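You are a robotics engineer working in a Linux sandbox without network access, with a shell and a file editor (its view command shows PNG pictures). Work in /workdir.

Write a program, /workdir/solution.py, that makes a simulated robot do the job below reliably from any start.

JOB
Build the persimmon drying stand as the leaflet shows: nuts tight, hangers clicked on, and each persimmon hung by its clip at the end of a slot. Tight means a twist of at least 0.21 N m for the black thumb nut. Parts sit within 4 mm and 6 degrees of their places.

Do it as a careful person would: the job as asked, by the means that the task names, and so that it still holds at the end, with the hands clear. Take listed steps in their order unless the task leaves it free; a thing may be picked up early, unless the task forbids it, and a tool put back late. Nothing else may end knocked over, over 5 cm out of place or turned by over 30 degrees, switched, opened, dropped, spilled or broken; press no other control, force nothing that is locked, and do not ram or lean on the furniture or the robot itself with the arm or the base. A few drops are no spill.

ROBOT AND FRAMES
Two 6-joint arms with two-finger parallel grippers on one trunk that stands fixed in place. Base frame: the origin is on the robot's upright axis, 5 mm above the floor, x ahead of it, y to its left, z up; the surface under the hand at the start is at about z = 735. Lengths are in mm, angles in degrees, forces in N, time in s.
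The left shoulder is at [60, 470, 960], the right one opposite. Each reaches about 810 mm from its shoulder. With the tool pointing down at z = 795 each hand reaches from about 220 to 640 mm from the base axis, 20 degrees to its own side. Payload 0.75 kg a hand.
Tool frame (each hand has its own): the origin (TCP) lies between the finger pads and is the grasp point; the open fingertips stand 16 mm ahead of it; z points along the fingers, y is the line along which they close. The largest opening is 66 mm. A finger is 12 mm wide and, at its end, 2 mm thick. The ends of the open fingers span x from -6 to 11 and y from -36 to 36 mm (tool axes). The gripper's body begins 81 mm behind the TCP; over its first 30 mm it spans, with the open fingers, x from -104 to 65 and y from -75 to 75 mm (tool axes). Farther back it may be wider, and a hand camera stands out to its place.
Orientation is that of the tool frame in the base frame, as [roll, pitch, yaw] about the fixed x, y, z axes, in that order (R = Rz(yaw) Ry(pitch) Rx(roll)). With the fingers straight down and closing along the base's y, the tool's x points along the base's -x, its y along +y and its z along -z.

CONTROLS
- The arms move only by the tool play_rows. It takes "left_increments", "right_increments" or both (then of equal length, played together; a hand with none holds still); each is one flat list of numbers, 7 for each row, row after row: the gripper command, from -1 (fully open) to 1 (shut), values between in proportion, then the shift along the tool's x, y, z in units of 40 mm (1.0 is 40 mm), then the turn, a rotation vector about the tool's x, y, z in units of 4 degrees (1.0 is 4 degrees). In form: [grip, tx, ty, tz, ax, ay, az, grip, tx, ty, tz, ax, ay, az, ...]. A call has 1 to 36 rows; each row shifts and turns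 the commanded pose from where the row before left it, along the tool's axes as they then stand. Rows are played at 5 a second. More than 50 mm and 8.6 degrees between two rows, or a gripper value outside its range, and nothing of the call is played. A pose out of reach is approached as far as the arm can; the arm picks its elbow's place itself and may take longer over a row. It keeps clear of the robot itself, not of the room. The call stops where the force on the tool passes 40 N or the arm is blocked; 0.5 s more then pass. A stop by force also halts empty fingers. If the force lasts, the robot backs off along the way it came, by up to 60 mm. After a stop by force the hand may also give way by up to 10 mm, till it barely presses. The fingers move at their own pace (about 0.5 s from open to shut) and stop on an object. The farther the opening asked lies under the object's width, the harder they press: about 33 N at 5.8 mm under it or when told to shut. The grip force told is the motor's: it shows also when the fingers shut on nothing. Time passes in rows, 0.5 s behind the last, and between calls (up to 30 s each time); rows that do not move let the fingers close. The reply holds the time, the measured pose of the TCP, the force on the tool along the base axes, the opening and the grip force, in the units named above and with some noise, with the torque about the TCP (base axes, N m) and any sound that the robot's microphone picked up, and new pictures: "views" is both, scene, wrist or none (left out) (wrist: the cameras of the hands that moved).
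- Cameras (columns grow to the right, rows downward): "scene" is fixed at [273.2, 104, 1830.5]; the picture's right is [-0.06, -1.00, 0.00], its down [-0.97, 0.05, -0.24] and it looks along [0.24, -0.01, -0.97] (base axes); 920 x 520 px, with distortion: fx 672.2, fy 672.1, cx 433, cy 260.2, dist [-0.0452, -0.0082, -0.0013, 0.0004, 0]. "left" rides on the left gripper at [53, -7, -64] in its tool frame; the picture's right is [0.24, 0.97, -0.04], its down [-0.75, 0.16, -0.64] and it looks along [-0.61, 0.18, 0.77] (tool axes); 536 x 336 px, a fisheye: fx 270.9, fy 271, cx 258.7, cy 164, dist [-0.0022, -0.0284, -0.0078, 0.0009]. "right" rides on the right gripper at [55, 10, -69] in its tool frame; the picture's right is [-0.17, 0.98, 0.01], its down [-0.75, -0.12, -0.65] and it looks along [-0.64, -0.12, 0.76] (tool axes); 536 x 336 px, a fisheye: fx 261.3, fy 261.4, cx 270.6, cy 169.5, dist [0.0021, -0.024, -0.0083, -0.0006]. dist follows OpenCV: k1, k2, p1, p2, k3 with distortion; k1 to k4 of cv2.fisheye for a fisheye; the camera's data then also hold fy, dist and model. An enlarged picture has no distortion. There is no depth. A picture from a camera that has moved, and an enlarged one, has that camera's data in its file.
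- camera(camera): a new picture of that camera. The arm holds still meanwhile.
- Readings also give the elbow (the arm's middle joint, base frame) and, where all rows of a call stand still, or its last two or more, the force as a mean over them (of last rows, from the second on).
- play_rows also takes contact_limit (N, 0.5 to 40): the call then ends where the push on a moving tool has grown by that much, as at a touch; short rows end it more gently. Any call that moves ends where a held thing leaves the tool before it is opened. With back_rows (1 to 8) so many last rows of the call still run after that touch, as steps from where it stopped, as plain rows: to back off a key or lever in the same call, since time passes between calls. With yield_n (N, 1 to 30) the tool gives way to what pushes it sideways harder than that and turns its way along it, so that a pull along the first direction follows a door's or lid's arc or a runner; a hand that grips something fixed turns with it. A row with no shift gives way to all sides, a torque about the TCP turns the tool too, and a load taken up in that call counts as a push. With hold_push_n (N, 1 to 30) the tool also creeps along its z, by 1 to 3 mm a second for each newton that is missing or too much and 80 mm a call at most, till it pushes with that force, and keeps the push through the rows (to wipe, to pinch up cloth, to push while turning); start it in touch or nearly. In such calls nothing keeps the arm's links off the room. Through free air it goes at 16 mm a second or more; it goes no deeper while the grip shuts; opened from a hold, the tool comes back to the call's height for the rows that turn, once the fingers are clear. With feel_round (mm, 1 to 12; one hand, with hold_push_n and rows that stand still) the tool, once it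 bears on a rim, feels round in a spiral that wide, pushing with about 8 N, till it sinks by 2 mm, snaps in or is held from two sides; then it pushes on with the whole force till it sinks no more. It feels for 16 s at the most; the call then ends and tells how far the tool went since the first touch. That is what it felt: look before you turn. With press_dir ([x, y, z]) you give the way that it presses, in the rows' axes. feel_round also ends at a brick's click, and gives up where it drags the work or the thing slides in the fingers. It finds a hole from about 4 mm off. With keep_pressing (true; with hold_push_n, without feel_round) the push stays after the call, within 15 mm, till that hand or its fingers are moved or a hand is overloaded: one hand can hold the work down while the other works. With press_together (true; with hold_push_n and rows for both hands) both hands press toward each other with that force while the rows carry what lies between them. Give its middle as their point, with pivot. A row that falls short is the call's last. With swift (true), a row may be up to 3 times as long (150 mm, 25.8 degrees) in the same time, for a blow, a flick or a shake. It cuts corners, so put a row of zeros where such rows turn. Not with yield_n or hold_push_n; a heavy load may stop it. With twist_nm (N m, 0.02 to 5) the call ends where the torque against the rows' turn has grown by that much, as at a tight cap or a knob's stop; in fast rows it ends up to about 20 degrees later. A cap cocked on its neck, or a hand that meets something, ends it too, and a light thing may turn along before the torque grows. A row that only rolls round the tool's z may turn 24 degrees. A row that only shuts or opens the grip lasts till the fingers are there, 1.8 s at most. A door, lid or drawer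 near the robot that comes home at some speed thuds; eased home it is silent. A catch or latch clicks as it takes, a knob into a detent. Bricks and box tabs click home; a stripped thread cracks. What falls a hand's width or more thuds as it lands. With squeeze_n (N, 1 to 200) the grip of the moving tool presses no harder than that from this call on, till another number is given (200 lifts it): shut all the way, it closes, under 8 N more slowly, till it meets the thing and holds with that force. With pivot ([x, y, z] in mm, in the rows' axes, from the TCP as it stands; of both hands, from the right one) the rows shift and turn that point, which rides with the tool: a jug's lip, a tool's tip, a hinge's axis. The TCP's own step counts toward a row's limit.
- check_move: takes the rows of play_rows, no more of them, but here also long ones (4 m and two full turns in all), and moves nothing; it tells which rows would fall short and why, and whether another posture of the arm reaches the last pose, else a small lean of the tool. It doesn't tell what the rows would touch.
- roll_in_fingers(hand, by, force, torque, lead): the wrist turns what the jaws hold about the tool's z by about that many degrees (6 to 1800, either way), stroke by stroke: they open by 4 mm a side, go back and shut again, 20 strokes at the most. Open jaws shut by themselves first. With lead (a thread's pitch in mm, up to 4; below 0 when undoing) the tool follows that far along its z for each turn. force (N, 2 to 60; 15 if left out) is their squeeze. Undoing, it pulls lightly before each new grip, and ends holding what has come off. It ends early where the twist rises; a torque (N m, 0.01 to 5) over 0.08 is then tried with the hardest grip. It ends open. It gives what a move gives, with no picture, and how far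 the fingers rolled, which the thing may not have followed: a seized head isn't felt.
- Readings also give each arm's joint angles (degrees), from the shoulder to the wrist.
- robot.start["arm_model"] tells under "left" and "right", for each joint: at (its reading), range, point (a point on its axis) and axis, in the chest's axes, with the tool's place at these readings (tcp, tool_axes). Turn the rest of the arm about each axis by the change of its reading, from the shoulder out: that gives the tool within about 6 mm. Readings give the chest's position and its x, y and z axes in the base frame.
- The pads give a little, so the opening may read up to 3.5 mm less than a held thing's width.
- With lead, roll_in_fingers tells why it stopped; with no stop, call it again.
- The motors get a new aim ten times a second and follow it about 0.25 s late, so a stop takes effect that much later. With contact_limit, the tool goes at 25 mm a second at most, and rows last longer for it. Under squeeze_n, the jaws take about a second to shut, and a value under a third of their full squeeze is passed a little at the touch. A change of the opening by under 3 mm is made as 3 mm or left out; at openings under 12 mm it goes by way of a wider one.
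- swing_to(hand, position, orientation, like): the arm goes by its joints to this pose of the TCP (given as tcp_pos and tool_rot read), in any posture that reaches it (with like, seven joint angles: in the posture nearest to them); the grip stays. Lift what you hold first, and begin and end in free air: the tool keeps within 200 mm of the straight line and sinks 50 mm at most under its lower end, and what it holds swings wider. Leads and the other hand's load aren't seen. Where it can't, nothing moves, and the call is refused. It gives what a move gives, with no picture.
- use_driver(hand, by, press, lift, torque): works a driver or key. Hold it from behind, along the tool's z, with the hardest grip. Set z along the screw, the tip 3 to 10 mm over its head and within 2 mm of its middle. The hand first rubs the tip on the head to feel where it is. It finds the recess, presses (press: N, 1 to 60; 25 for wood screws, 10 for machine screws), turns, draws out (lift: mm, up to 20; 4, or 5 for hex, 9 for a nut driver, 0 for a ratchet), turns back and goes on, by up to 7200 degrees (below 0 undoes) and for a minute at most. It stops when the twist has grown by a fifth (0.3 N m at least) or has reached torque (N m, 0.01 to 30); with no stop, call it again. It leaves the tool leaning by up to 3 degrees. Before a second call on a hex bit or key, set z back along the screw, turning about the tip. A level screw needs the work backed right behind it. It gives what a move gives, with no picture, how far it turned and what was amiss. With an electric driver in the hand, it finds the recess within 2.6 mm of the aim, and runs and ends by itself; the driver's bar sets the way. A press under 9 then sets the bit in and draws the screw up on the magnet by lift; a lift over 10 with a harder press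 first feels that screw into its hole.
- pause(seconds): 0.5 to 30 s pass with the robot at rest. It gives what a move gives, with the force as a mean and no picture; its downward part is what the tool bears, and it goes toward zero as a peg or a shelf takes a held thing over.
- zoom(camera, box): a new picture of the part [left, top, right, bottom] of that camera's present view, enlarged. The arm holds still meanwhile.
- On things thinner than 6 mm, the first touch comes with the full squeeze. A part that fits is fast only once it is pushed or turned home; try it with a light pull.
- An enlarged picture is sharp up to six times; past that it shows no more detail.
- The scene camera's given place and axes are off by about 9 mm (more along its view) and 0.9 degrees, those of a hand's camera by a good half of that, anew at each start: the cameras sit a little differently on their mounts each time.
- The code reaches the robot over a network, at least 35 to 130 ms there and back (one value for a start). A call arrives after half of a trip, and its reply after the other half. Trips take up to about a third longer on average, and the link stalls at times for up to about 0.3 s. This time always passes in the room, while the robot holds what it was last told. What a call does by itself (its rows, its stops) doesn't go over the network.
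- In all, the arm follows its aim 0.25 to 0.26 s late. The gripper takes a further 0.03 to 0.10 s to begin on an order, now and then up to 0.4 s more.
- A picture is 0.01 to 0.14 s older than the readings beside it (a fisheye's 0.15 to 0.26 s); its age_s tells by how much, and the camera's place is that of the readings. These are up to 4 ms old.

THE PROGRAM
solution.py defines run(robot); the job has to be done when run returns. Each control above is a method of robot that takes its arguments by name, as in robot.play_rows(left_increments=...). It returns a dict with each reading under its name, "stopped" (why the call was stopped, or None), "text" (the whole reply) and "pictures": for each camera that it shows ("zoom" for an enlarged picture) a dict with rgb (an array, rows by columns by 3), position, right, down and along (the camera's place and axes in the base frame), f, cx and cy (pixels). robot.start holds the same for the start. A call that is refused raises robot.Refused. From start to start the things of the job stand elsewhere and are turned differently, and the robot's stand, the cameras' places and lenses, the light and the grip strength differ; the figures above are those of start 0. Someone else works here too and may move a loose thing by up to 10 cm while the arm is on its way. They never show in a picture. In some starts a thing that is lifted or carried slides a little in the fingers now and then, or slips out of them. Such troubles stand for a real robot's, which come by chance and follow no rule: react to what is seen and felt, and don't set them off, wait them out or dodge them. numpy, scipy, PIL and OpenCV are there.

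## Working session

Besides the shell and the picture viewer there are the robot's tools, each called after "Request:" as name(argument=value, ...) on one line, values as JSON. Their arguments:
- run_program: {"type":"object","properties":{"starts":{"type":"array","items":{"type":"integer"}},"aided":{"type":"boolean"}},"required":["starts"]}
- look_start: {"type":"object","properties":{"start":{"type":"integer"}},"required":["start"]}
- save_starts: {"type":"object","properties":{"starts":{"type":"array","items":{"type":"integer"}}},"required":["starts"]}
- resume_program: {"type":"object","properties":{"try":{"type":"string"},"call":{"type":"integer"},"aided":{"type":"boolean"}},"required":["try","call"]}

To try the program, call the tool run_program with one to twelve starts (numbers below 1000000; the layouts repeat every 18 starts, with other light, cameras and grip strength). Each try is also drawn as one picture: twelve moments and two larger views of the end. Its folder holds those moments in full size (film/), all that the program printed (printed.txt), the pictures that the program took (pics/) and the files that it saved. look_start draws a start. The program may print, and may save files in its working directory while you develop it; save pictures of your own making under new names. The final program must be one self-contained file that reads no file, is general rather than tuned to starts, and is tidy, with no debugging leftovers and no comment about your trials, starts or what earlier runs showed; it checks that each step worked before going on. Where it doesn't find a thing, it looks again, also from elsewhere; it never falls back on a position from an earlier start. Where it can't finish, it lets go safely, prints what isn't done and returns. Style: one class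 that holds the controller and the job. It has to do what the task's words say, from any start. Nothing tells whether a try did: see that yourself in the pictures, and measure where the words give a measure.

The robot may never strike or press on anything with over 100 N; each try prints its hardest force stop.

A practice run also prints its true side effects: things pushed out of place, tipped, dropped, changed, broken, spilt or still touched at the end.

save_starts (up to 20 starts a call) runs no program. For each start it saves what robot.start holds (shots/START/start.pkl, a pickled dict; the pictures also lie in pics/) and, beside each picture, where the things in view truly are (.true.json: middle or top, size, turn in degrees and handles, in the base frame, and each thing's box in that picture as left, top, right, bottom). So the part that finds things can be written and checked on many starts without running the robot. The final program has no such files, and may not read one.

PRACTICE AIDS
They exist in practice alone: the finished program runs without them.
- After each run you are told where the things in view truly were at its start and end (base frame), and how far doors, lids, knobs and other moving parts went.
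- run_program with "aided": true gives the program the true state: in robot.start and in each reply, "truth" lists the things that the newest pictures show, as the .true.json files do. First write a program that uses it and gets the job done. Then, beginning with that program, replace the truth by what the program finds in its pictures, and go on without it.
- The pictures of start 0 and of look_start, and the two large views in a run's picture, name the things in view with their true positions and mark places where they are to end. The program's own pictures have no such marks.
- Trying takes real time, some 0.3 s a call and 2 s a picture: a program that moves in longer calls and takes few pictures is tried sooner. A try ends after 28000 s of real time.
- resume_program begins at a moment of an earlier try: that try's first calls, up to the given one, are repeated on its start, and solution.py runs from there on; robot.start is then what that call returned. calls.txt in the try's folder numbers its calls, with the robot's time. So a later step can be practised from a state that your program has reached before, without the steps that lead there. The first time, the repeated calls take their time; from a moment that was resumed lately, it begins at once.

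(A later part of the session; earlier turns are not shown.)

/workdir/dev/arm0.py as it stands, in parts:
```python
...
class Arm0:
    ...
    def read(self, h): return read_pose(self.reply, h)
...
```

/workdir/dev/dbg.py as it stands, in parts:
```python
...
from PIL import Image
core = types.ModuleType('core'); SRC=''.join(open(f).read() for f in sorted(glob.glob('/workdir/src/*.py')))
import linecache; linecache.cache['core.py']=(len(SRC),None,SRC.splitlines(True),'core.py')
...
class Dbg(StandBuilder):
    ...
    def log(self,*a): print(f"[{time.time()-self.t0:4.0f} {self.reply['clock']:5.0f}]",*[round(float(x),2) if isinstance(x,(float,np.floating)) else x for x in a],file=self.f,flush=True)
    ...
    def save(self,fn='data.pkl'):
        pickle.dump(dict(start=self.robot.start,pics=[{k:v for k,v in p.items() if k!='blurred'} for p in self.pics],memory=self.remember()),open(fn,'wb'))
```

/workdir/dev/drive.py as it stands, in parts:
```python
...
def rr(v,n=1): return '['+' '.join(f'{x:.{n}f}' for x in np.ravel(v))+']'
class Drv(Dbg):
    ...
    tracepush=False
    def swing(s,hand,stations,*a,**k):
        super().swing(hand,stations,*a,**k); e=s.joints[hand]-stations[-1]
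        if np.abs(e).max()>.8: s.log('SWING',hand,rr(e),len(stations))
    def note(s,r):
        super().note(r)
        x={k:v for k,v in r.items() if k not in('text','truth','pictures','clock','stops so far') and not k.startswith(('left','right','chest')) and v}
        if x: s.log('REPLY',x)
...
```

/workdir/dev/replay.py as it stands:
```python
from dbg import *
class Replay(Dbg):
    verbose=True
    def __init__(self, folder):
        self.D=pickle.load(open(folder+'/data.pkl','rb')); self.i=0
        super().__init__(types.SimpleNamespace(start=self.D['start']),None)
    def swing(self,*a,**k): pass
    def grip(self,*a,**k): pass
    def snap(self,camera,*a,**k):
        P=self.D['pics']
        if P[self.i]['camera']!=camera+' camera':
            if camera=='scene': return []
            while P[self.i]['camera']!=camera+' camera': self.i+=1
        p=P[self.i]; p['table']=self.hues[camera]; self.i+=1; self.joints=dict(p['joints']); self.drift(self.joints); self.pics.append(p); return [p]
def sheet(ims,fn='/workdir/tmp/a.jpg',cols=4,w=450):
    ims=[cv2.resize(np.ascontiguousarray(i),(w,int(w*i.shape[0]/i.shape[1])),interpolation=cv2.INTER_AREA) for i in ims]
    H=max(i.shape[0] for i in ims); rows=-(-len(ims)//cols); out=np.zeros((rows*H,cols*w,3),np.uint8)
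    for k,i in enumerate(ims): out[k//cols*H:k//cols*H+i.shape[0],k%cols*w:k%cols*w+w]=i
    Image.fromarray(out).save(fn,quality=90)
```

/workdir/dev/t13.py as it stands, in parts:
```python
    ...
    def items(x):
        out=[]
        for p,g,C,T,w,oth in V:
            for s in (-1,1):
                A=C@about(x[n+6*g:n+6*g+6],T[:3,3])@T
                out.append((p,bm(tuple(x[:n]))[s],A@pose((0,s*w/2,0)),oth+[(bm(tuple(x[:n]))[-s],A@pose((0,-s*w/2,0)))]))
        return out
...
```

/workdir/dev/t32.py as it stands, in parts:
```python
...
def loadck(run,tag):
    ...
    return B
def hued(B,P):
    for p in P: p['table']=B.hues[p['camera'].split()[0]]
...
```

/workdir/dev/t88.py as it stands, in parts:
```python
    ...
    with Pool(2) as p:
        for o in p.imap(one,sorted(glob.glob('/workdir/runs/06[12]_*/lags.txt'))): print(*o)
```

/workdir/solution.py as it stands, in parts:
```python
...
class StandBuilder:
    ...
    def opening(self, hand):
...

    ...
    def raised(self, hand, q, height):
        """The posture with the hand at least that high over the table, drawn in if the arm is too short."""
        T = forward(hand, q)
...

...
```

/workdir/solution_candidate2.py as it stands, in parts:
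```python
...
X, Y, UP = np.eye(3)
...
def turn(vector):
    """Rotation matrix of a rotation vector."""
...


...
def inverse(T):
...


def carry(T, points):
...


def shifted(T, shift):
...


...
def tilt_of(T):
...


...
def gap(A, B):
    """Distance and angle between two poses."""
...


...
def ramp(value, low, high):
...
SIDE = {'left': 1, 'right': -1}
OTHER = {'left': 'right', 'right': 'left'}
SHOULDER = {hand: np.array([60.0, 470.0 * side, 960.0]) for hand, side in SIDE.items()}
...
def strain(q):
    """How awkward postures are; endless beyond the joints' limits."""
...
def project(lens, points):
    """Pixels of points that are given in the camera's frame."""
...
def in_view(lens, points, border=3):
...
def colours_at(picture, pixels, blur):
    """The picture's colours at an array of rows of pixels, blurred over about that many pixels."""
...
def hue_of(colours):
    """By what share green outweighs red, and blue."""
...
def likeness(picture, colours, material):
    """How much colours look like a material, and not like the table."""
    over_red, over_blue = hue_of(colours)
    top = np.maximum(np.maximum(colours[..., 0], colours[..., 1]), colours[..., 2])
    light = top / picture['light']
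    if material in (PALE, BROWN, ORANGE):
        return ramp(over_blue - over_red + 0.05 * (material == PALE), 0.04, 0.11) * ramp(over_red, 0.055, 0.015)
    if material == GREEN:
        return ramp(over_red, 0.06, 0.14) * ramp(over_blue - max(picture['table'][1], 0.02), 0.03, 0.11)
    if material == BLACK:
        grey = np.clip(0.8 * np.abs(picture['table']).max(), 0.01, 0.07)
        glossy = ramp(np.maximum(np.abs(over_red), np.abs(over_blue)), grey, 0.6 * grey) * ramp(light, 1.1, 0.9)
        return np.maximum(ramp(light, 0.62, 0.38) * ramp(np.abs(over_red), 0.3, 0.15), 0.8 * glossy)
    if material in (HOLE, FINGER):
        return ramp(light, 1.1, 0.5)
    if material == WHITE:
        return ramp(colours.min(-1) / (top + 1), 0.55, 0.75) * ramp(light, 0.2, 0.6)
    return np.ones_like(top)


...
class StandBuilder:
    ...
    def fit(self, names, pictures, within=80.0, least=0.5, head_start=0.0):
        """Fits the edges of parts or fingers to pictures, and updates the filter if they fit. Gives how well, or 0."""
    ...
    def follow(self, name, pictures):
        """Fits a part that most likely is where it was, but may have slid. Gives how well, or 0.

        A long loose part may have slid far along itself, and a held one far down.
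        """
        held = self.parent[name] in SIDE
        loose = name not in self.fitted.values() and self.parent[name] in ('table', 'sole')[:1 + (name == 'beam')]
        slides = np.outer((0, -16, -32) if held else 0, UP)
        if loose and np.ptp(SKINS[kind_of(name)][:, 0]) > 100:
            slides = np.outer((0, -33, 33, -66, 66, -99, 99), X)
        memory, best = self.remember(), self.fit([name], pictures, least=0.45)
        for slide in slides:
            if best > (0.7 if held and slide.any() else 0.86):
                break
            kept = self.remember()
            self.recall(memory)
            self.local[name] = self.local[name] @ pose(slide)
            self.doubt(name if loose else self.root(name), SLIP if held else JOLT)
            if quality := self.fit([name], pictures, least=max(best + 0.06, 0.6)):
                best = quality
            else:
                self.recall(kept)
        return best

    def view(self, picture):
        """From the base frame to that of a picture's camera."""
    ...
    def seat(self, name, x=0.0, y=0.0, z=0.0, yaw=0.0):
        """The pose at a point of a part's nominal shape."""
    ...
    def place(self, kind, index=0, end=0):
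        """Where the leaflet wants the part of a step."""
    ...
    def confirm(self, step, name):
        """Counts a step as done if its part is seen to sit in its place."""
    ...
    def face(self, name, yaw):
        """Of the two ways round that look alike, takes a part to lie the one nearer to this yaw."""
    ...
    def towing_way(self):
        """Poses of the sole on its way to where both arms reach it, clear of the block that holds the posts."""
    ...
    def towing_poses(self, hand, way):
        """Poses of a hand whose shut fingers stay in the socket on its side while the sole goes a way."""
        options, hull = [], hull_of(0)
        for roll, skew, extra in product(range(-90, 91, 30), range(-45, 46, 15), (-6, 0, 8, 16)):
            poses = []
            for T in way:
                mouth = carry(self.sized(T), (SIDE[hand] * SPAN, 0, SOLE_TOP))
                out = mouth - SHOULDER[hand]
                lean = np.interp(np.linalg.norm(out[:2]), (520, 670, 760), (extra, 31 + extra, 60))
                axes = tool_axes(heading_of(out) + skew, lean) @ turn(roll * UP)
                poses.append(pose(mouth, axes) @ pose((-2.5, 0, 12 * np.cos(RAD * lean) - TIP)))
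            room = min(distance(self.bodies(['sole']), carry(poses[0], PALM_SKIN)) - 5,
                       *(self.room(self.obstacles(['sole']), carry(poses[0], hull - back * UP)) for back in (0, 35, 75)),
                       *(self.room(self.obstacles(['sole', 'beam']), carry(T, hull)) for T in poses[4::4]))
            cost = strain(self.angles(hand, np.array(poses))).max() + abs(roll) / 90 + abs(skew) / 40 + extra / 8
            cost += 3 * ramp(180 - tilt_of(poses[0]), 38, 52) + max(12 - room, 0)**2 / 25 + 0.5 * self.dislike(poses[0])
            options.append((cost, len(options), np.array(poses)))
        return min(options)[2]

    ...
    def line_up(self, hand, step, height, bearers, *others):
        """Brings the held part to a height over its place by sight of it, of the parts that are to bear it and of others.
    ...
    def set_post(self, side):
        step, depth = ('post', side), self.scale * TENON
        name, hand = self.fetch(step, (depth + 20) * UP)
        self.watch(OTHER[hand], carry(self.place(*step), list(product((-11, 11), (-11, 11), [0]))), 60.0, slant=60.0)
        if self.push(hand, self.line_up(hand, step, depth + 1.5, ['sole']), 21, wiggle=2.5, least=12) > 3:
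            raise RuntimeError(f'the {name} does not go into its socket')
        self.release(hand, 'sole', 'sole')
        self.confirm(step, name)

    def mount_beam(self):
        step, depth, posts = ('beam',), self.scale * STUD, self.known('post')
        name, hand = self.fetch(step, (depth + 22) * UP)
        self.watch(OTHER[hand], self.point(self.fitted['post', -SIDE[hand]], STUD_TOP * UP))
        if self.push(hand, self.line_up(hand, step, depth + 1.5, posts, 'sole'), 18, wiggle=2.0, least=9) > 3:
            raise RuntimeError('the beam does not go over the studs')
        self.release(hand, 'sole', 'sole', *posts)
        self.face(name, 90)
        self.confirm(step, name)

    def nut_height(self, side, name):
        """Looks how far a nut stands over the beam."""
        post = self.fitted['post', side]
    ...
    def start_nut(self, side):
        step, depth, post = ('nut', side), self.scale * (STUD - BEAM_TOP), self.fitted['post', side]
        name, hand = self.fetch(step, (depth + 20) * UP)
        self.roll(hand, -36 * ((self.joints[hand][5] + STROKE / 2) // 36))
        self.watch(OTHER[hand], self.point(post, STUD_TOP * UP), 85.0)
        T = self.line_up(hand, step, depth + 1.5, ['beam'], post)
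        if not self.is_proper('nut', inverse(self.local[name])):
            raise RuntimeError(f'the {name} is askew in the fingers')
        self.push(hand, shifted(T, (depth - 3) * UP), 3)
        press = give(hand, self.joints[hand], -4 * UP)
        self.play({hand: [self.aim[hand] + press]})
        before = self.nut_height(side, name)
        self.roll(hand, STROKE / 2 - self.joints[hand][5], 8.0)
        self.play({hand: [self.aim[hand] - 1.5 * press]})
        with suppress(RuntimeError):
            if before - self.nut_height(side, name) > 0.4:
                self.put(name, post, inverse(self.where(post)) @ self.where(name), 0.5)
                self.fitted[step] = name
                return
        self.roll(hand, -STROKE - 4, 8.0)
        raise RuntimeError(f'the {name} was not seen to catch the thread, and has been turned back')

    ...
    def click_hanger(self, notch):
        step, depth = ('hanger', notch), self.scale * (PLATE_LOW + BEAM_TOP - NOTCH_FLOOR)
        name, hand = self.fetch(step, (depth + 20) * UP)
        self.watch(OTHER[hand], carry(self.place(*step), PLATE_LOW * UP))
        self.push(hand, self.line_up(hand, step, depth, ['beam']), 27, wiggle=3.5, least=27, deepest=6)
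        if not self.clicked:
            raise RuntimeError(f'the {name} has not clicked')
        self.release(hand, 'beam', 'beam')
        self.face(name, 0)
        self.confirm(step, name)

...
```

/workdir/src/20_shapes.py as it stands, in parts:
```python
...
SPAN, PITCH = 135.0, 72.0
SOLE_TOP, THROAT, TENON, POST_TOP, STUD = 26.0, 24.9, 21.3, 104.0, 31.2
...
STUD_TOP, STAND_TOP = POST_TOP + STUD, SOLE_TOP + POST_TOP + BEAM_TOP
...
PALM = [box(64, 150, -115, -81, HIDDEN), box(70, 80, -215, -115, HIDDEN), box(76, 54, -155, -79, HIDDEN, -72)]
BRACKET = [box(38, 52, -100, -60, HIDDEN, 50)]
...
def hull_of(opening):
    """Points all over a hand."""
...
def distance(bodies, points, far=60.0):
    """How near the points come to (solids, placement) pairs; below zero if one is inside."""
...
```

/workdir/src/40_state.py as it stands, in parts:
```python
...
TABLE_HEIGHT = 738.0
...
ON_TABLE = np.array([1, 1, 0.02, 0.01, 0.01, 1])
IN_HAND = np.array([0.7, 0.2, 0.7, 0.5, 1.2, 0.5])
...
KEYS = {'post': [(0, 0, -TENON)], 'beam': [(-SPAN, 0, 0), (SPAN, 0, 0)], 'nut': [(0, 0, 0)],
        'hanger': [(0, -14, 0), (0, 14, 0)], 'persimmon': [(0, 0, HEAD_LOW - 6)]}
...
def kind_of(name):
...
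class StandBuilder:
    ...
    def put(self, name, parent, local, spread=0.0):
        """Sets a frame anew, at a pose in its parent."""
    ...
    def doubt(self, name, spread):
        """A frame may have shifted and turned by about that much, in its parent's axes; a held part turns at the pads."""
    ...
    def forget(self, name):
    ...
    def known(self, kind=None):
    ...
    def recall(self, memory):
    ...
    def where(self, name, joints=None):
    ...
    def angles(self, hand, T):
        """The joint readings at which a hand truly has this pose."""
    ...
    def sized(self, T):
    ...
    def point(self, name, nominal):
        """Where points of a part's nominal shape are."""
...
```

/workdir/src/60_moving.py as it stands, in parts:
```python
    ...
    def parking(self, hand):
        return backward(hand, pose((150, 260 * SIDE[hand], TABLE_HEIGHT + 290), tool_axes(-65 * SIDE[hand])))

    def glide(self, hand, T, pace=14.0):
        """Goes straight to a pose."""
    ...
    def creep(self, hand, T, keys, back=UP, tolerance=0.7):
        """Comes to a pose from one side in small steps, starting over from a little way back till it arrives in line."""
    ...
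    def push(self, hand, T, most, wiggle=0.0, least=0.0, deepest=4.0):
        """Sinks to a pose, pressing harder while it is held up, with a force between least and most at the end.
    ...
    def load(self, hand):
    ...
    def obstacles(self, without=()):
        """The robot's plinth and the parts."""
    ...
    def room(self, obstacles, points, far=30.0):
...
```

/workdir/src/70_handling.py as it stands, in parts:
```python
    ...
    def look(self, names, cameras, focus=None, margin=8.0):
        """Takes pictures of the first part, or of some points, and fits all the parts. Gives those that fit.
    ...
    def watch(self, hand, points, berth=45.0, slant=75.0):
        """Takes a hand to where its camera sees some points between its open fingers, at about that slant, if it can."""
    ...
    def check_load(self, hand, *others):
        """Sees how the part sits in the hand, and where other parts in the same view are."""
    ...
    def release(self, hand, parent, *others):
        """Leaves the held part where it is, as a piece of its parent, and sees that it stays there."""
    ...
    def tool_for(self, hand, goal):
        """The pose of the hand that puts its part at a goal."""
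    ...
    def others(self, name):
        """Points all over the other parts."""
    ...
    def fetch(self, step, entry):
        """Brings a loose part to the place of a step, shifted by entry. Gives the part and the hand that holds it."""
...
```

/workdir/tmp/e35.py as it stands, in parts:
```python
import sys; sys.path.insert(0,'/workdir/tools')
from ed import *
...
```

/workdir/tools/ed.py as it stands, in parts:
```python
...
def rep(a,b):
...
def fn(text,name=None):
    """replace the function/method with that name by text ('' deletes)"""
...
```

```bash
cd /workdir/dev && cat > t90.py <<'E'
"""hues of nut tops and of the table round them in logged looks"""
from t32 import *
out=[]; jobs=[]
for run in [r.split('/')[-1] for r in sorted(glob.glob('/workdir/runs/0[56][0-9]_*')) if glob.glob(r+'/lk_*') and r.split('/')[-1][:3] in('052','053','054','055','056','057','060','061','062')]:
    tag=sorted(glob.glob(f'/workdir/runs/{run}/ck_*.pkl'))[0].split('ck_')[-1][:-4]; C=loadck(run,tag)
    ids=set(__import__('re').findall(r'nut \d@(\d+)',open(f'/workdir/runs/{run}/log.txt').read()))
    for i in sorted(map(int,ids)):
        f=f'/workdir/runs/{run}/lk_{i:03d}.pkl'
        if not os.path.exists(f): continue
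        mem,n,P=pickle.load(open(f,'rb'))
        if kind_of(n[0])!='nut': continue
        jobs.append((run,tag,f,mem[0][n[0]]))
        if mem[0][n[0]]!='table': continue
        C.recall(mem); hued(C,P); p=P[0]
        ring=lambda r,z:project(p,carry(C.view(p),C.point(n[0],[turn(a*UP)@(r,0,z) for a in range(0,360,20)])))
        if not in_view(p,carry(C.view(p),C.where(n[0])[:3,3])): continue
        a,b=(colours_at(p,ring(*x)[None],2)[0] for x in((9.5,16),(21,0)))
        out.append([*p['table'],*np.median(hue_of(a),1),np.median(a.max(1))/p['light'],*np.median(hue_of(b),1),np.median(b.max(1))/p['light']])
o=np.array(out); np.save('/workdir/tmp/nuthue.npy',o); pickle.dump(jobs,open('/workdir/tmp/nutjobs.pkl','wb')); print(len(o),len(jobs))
np.set_printoptions(precision=3); print(o[o[:,4]>.5][:45])
E
time python3 t90.py
```

```text
386 979
[[ 0.061 -0.025  0.002 -0.029  0.527  0.061 -0.052  0.625]
 [ 0.159  0.045  0.181  0.042  0.797  0.179  0.045  0.712]
 [ 0.159  0.045  0.17   0.038  0.962  0.171  0.039  0.966]
 [ 0.157  0.03  -0.085  0.139  0.619 -0.116  0.141  0.688]
 [ 0.08   0.021 -0.083  0.105  1.128 -0.06   0.098  1.119]
 [ 0.079  0.008  0.103  0.037  0.944  0.106  0.034  0.922]
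 [ 0.08   0.021 -0.052  0.095  1.067 -0.028  0.084  1.067]
 [ 0.08   0.021 -0.078  0.101  1.125 -0.042  0.087  1.109]
 [ 0.086  0.041  0.03   0.067  0.521 -0.054  0.139  1.443]
 [ 0.124  0.     0.042  0.024  0.508  0.126  0.025  0.723]
 [ 0.123  0.022  0.025  0.04   0.769  0.101  0.038  0.762]
 [ 0.123  0.022  0.023  0.041  0.596  0.104  0.038  0.708]
 [ 0.16   0.018  0.024 -0.027  0.766  0.136 -0.028  0.894]
 [ 0.126  0.031 -0.016  0.     0.505  0.101  0.014  0.708]
 [ 0.143  0.046 -0.175  0.135  0.725 -0.138  0.128  0.835]
 [ 0.068  0.005  0.059 -0.005  0.976  0.059 -0.005  0.969]
 [ 0.074  0.018 -0.004  0.021  0.685  0.057  0.005  0.792]
 [ 0.074  0.018 -0.003  0.018  0.571  0.056  0.006  0.756]
 [ 0.109  0.043  0.009  0.017  0.559  0.093  0.012  0.759]
 [ 0.109  0.043  0.011  0.017  0.514  0.099  0.011  0.759]
 [ 0.111  0.015  0.    -0.004  0.579  0.096 -0.004  0.815]
 [ 0.111  0.015  0.111  0.001  0.924  0.111  0.     0.946]
 [ 0.11   0.025 -0.108  0.117  0.959 -0.104  0.117  0.827]
 [ 0.098  0.091 -0.012  0.026  0.531  0.105  0.064  0.863]
 [ 0.131 -0.02   0.007  0.01   0.716  0.098 -0.015  0.802]
 [ 0.13   0.039  0.148  0.029  0.957  0.146  0.029  0.953]
 [ 0.113  0.002  0.012  0.022  0.514  0.149  0.037  0.717]
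 [ 0.13   0.039 -0.171  0.13   0.602 -0.145  0.125  0.658]
 [ 0.124  0.016  0.095 -0.013  0.96   0.092 -0.011  0.921]]
real	0m5.790s
user	0m1.990s
sys	0m0.961s
```

```bash
cd /workdir/dev && cat > t91.py <<'E'
"""plain-fit quality of all logged nut looks"""
from t32 import *
from multiprocessing import Pool
def one(j):
    run,tag,f,par=j; C=loadck(run,tag); C.quiet=2; mem,n,P=pickle.load(open(f,'rb')); C.recall(mem); hued(C,P); q=C.fit(n[:1],P,least=.02); return q,gap(C.local[n[0]],mem[1][n[0]])[0]
if __name__=='__main__':
    J=pickle.load(open('/workdir/tmp/nutjobs.pkl','rb'))
    with Pool(2) as p: np.save(sys.argv[1],np.array(p.map(one,J,8)))
E
time python3 t91.py /workdir/tmp/q_old.npy
cd /workdir && cat > tmp/e36.py <<'E'
import sys; sys.path.insert(0,'/workdir/tools')
from ed import *
rep('''        grey = np.clip(0.8 * np.abs(picture['table']).max(), 0.01, 0.07)
        glossy = ramp(np.maximum(np.abs(over_red), np.abs(over_blue)), grey, 0.6 * grey) * ramp(light, 1.1, 0.9)
        return np.maximum(ramp(light, 0.62, 0.38) * ramp(np.abs(over_red), 0.3, 0.15), 0.8 * glossy)
''','''        grey = np.clip(0.8 * abs(picture['table'][0]), 0.01, 0.07)
        glossy = ramp(np.abs(over_red), grey, 0.6 * grey) * ramp(np.abs(over_blue), 0.08, 0.05) * ramp(light, 1.15, 0.95)
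        return np.maximum(ramp(light, 0.62, 0.38) * ramp(np.abs(over_red), 0.3, 0.15), 0.9 * glossy)
''')
E
python3 tmp/e36.py; cd dev; python3 t91.py /workdir/tmp/q_new.npy; python3 t86.py | grep -v '^\[\|^  '; python3 - <<'E'
import numpy as np,pickle
J=pickle.load(open('/workdir/tmp/nutjobs.pkl','rb')); a=np.load('/workdir/tmp/q_old.npy'); b=np.load('/workdir/tmp/q_new.npy')
print(np.percentile(b[:,0]-a[:,0],[0,1,50,99,100]).round(3))
for k in np.argsort(b[:,0])[:48]: print(J[k][0][:3],J[k][0][9:],J[k][2][-7:-4],J[k][3],a[k,0].round(2),b[k].round(2),end=' | ')
E
```

```text
392 0.5436046294250656 [0.06 0.03] 118.0 (536, 536, 3)
417 0.5441974707295602 [0.06 0.03] 110.0 (536, 536, 3)
441 0.5439300548092851 [0.06 0.03] 111.0 (536, 536, 3)
474 0.5512624021240886 [0.06 0.03] 126.0 (536, 536, 3)
[-0.062 -0.024  0.     0.058  0.088]
057 267 077 table 0.0 [0. 0.] | 062 285 065 table 0.0 [0. 0.] | 060 275 097 table 0.0 [0. 0.] | 054 251 040 table 0.0 [0. 0.] | 053 228 168 table 0.0 [0. 0.] | 053 228 219 table 0.0 [0. 0.] | 062 283 059 table 0.03 [0.03 0.24] | 057 263 078 left 0.14 [0.14 1.43] | 053 228 125 table 0.2 [0.2  2.94] | 053 228 137 table 0.23 [0.23 2.22] | 061 284 130 table 0.4 [0.42 1.03] | 053 228 181 right 0.45 [0.45 2.49] | 054 206 107 table 0.47 [0.47 0.84] | 061 284 141 table 0.48 [0.5  0.33] | 056 206 107 table 0.51 [0.51 0.9 ] | 061 284 144 right 0.55 [0.51 1.65] | 056 206 158 table 0.5 [0.52 0.56] | 061 276 115 right 0.53 [0.53 0.67] | 053 236 034 table 0.54 [0.54 0.27] | 062 289 128 table 0.56 [0.56 0.79] | 060 270 036 right 0.56 [0.56 0.1 ] | 053 236 122 table 0.57 [0.57 1.17] | 057 262 136 table 0.51 [0.57 0.12] | 061 280 070 table 0.54 [0.57 1.57] | 060 275 065 table 0.53 [0.57 1.49] | 060 270 068 table 0.57 [0.57 0.6 ] | 061 277 060 right 0.58 [0.58 0.41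] | 061 284 126 right 0.62 [0.58 0.17] | 060 268 136 table 0.56 [0.59 0.96] | 057 263 145 table 0.58 [0.59 0.47] | 061 284 145 right 0.58 [0.59 0.68] | 062 289 043 table 0.6 [0.6  0.28] | 062 289 036 right 0.6 [0.6 0.1] | 054 251 086 table 0.6 [0.6  1.14] | 061 284 146 table 0.59 [0.6  0.65] | 061 284 127 table 0.61 [0.61 1.37] | 057 262 091 table 0.59 [0.61 0.74] | 057 266 042 right 0.62 [0.62 0.13] | 062 289 074 table 0.62 [0.62 0.48] | 061 276 114 table 0.62 [0.62 0.7 ] | 061 276 053 table 0.62 [0.62 0.6 ] | 054 218 056 table 0.62 [0.63 0.92] | 061 279 065 table 0.61 [0.63 0.56] | 061 276 037 table 0.63 [0.63 0.07] | 057 267 167 table 0.59 [0.63 0.18] | 057 267 164 table 0.6 [0.63 0.56] | 057 262 146 table 0.58 [0.63 0.11] | 053 236 065 table 0.63 [0.63 1.  ] | 
real	0m41.472s
user	1m19.073s
sys	0m1.187s
```

```bash
cd /workdir/dev && cat > t92.py <<'E'
from t32 import *
import re
out={}
for run in [r.split('/')[-1] for r in sorted(glob.glob('/workdir/runs/0[56][0-9]_*')) if glob.glob(r+'/lk_*') and r.split('/')[-1][:3]>='052']:
    tag=sorted(glob.glob(f'/workdir/runs/{run}/ck_*.pkl'))[0].split('ck_')[-1][:-4]; C=loadck(run,tag); C.quiet=2; log=open(f'/workdir/runs/{run}/log.txt').read()
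    first={}
    for n,i,q in re.findall(r'([a-z]+(?: \d)?)@(\d+)[0-9lrs,]+:([0-9.]+)',log): first.setdefault((n,int(i)),[]).append(float(q))
    for (n,i),q in first.items():
        f=f'/workdir/runs/{run}/lk_{i:03d}.pkl'
        if q[0] or not os.path.exists(f): continue
        mem,N,P=pickle.load(open(f,'rb'))
        if N[0]!=n: continue
        C.recall(mem); hued(C,P); r=C.fit([n],P,least=.02)
        if max(q)==0: out.setdefault(kind_of(n),[]).append(f"{r:.2f}"+(f"({run[:3]}_{run[4:]}:{i}{mem[0][n][0]})" if r>.28 else ''))
for k,v in out.items(): print(k,*sorted(v))
E
python3 t92.py
```

```text
beam 0.00 0.00 0.00 0.00
sole 0.03 0.05 0.06 0.17
nut 0.00 0.00 0.00 0.00 0.00 0.03 0.20 0.42(061_start284:130t) 0.57(057_start262:136t) 0.63(057_start262:146t)
persimmon 0.00 0.02 0.02 0.03 0.11 0.25 0.29(057_start262:316t) 0.30(060_start269:228l) 0.41(054_start251:280l)
post 0.35(061_start279:82r) 0.41(054_start228:62r)
hanger 0.03
```

```bash
cd /workdir && cat > tmp/e37.py <<'E'
import sys; sys.path.insert(0,'/workdir/tools')
from ed import *
rep('''        A long loose part may have slid far along itself, and a held one far down.
''','''        A long loose part may have slid far along itself, and a held one far down. After setbacks a fainter fit will do.
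''')
rep("self.fit([name], pictures, least=0.45)","self.fit([name], pictures, least=np.interp(self.setbacks, (1, 4), (0.45, 0.3)))")
fn('''    def line_up(self, hand, step, heights, bearer, *others):
        """Brings the held part to heights over its place by sight of it, of a part that is to bear it and of others.

        Gives the hand's pose with the part in place.
        """
        name, keys, seen = self.load(hand), KEYS[step[0]], []
        self.doubt('sole', ON_TABLE)
        self.check_load(hand, *others, bearer)
        self.glide(hand, shifted(self.tool_for(hand, self.place(*step)), (heights[0] + 7) * UP))
        for height in heights:
            self.doubt(name, 0.3 * IN_HAND)
            for key in self.point(name, keys):
                seen += self.look([name, *others, bearer], [hand, OTHER[hand]], [key, key - 20 * UP], 25)
            if name not in seen or bearer not in seen:
                raise RuntimeError(f'the {name} or its place is not to be seen')
            T = self.tool_for(hand, self.place(*step))
            self.creep(hand, shifted(T, height * UP), carry(self.sized(self.local[name]), keys))
        return T
''')
rep("self.line_up(hand, step, depth + 1.5, ['sole']), 21","self.line_up(hand, step, [depth + 1.5], 'sole'), 21")
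fn('''    def mount_beam(self):
        step, depth = ('beam',), self.scale * STUD
        name, hand = self.fetch(step, (depth + 22) * UP)
        near, far = (self.fitted['post', side * SIDE[hand]] for side in (1, -1))
        self.watch(OTHER[hand], self.point(far, STUD_TOP * UP))
        T = self.line_up(hand, step, [depth + 5, depth + 1.5], far, 'sole', near)
        if self.push(hand, T, 18, wiggle=2.0, least=9) > 3:
            raise RuntimeError('the beam does not go over the studs')
        self.release(hand, 'sole', 'sole', near, far)
        self.face(name, 90)
        self.confirm(step, name)
''')
rep("self.line_up(hand, step, depth + 1.5, ['beam'], post)","self.line_up(hand, step, [depth + 1.5], 'beam', post)")
rep("self.line_up(hand, step, depth, ['beam'])","self.line_up(hand, step, [depth], 'beam')")
rep("(150, 260 * SIDE[hand], TABLE_HEIGHT + 290)","(145, 280 * SIDE[hand], TABLE_HEIGHT + 290)")
rep('''                       *(self.room(self.obstacles(['sole', 'beam']), carry(T, hull)) for T in poses[4::4]))
''','''                       *(self.room(self.obstacles(['sole', 'beam']), carry(T, hull)) for T in poses[4::4]),
                       *((SIDE[hand] * carry(inverse(way[i]) @ poses[i], hull)[:, 0]).min() for i in (0, -1)))
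''')
rep('''"""Poses of a hand whose shut fingers stay in the socket on its side while the sole goes a way."""''','''"""Poses of a hand that keeps to its own half of the sole, its shut fingers in the socket, while the sole goes a way."""''')
E
python3 tmp/e37.py; cd dev; cat > t93.py <<'E'
from t32 import *
from multiprocessing import Pool
def one(run):
    C=loadck(run,'survey'); C.face('sole',90); C.reply=dict(C.reply,left_opening=0,right_opening=0)
    left, right = (np.linalg.norm(C.point('sole', (side * SPAN, 0, 0)) - SHOULDER[hand]) for hand, side in SIDE.items()); side = 1 if left < right else -1
    C.put('beam','sole',inverse(C.where('sole'))@C.seat('sole',20 * side, 40, SOLE_TOP, 40 * side))
    for n in C.known('nut')+C.known('persimmon'): C.forget(n)
    way=C.towing_way(); P={h:C.towing_poses(h,way) for h in SIDE}
    d=min(distance([(PALM+BRACKET,P[OTHER[h]][i])],carry(P[h][i],hull_of(0)),150) for h in SIDE for i in range(0,41,4))
    return run,round(d),*[rr([180-tilt_of(P[h][0]),strain(C.angles(h,P[h])).max()]) for h in SIDE]
if __name__=='__main__':
    with Pool(2) as p:
        for o in p.imap(one,[r.split('/')[-1] for r in sorted(glob.glob('/workdir/runs/06[12]_*')+glob.glob('/workdir/runs/060_start27[45]'))]): print(*o)
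E
python3 t93.py > ../tmp/n.txt; sed -i 's#/workdir/src/\*.py#'"'"'+os.environ.get("S","/workdir/src")+'"'"'/*.py#' dbg.py; S=/workdir/src_bak6 python3 t93.py > ../tmp/o.txt; paste ../tmp/o.txt ../tmp/n.txt
```

```text
060_start274 20 [17.8 0.5] [12.8 0.4]	060_start274 20 [17.8 0.5] [12.8 0.4]
060_start275 45 [15.2 0.5] [5.6 0.3]	060_start275 45 [15.2 0.5] [5.6 0.3]
061_start276 17 [0.8 0.3] [17.0 0.8]	061_start276 17 [0.8 0.3] [17.0 0.8]
061_start277 51 [16.4 0.5] [10.1 0.6]	061_start277 51 [16.4 0.5] [10.1 0.6]
061_start278 51 [8.4 0.3] [39.0 1.4]	061_start278 51 [8.4 0.3] [39.0 1.4]
061_start279 60 [11.2 0.4] [29.4 0.8]	061_start279 60 [11.2 0.4] [29.4 0.8]
061_start280 33 [6.0 0.4] [15.6 0.5]	061_start280 33 [6.0 0.4] [15.6 0.5]
061_start281 47 [25.3 0.8] [5.4 0.3]	061_start281 47 [25.3 0.8] [5.4 0.3]
061_start284 59 [6.0 0.2] [46.9 1.3]	061_start284 59 [6.0 0.2] [46.9 1.3]
061_start287 67 [4.3 0.3] [51.2 1.4]	061_start287 67 [4.3 0.3] [51.2 1.4]
062_start282 40 [15.2 0.5] [39.6 1.4]	062_start282 42 [15.2 0.5] [39.6 1.4]
062_start283 75 [2.8 0.3] [30.7 0.9]	062_start283 75 [2.8 0.3] [30.7 0.9]
062_start285 13 [9.2 0.4] [33.6 1.2]	062_start285 62 [9.2 0.4] [33.6 1.2]
062_start286 37 [15.1 0.5] [9.0 0.4]	062_start286 37 [15.1 0.5] [9.0 0.4]
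062_start288 40 [1.3 0.3] [16.2 0.6]	062_start288 40 [1.3 0.3] [16.2 0.6]
062_start289 41 [14.1 0.5] [20.4 0.8]	062_start289 41 [14.1 0.5] [20.4 0.8]
062_start290 26 [11.5 0.5] [24.4 1.2]	062_start290 26 [11.5 0.5] [24.4 1.2]
062_start291 46 [40.4 1.2] [3.4 0.3]	062_start291 46 [40.4 1.2] [3.4 0.3]
```

```bash
cd /workdir && python3 - <<'E'
p='/workdir/dev/drive.py'; s=open(p).read()
s=s.replace('''    def swing(s,hand,stations,*a,**k):
''','''    def swing(s,hand,stations,*a,**k):
        arm=s.arm(OTHER[hand]); H=hull_of(s.opening(hand)); D=[distance(arm,carry(s.where(hand,{hand:q}),H)) for q in stations]
        if min(D)<25: s.log('NEARARM',hand,round(D[0]),round(min(D)),round(D[-1]),len(D))
''')
s=s.replace('''    def note(s,r):''','''    def raised(s,hand,q,height,reach):
        s.reach=reach; return super().raised(hand,q,height,reach)
    def travel(s,hand,goal):
        t=s.reply['clock']; super().travel(hand,goal)
        if s.reach<1e3: s.log('DRAWN',hand,s.load(hand),round(s.reply['clock']-t))
    def note(s,r):''')
open(p,'w').write(s)
E
cp dev/wrap_plain.py solution.py; cat solution.py
```

```text
import sys; sys.path.insert(0,'/workdir/dev')
from drive import *
def steps(B): B.max_troubles=20; B.build()
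def run(robot): session(robot,steps)
```

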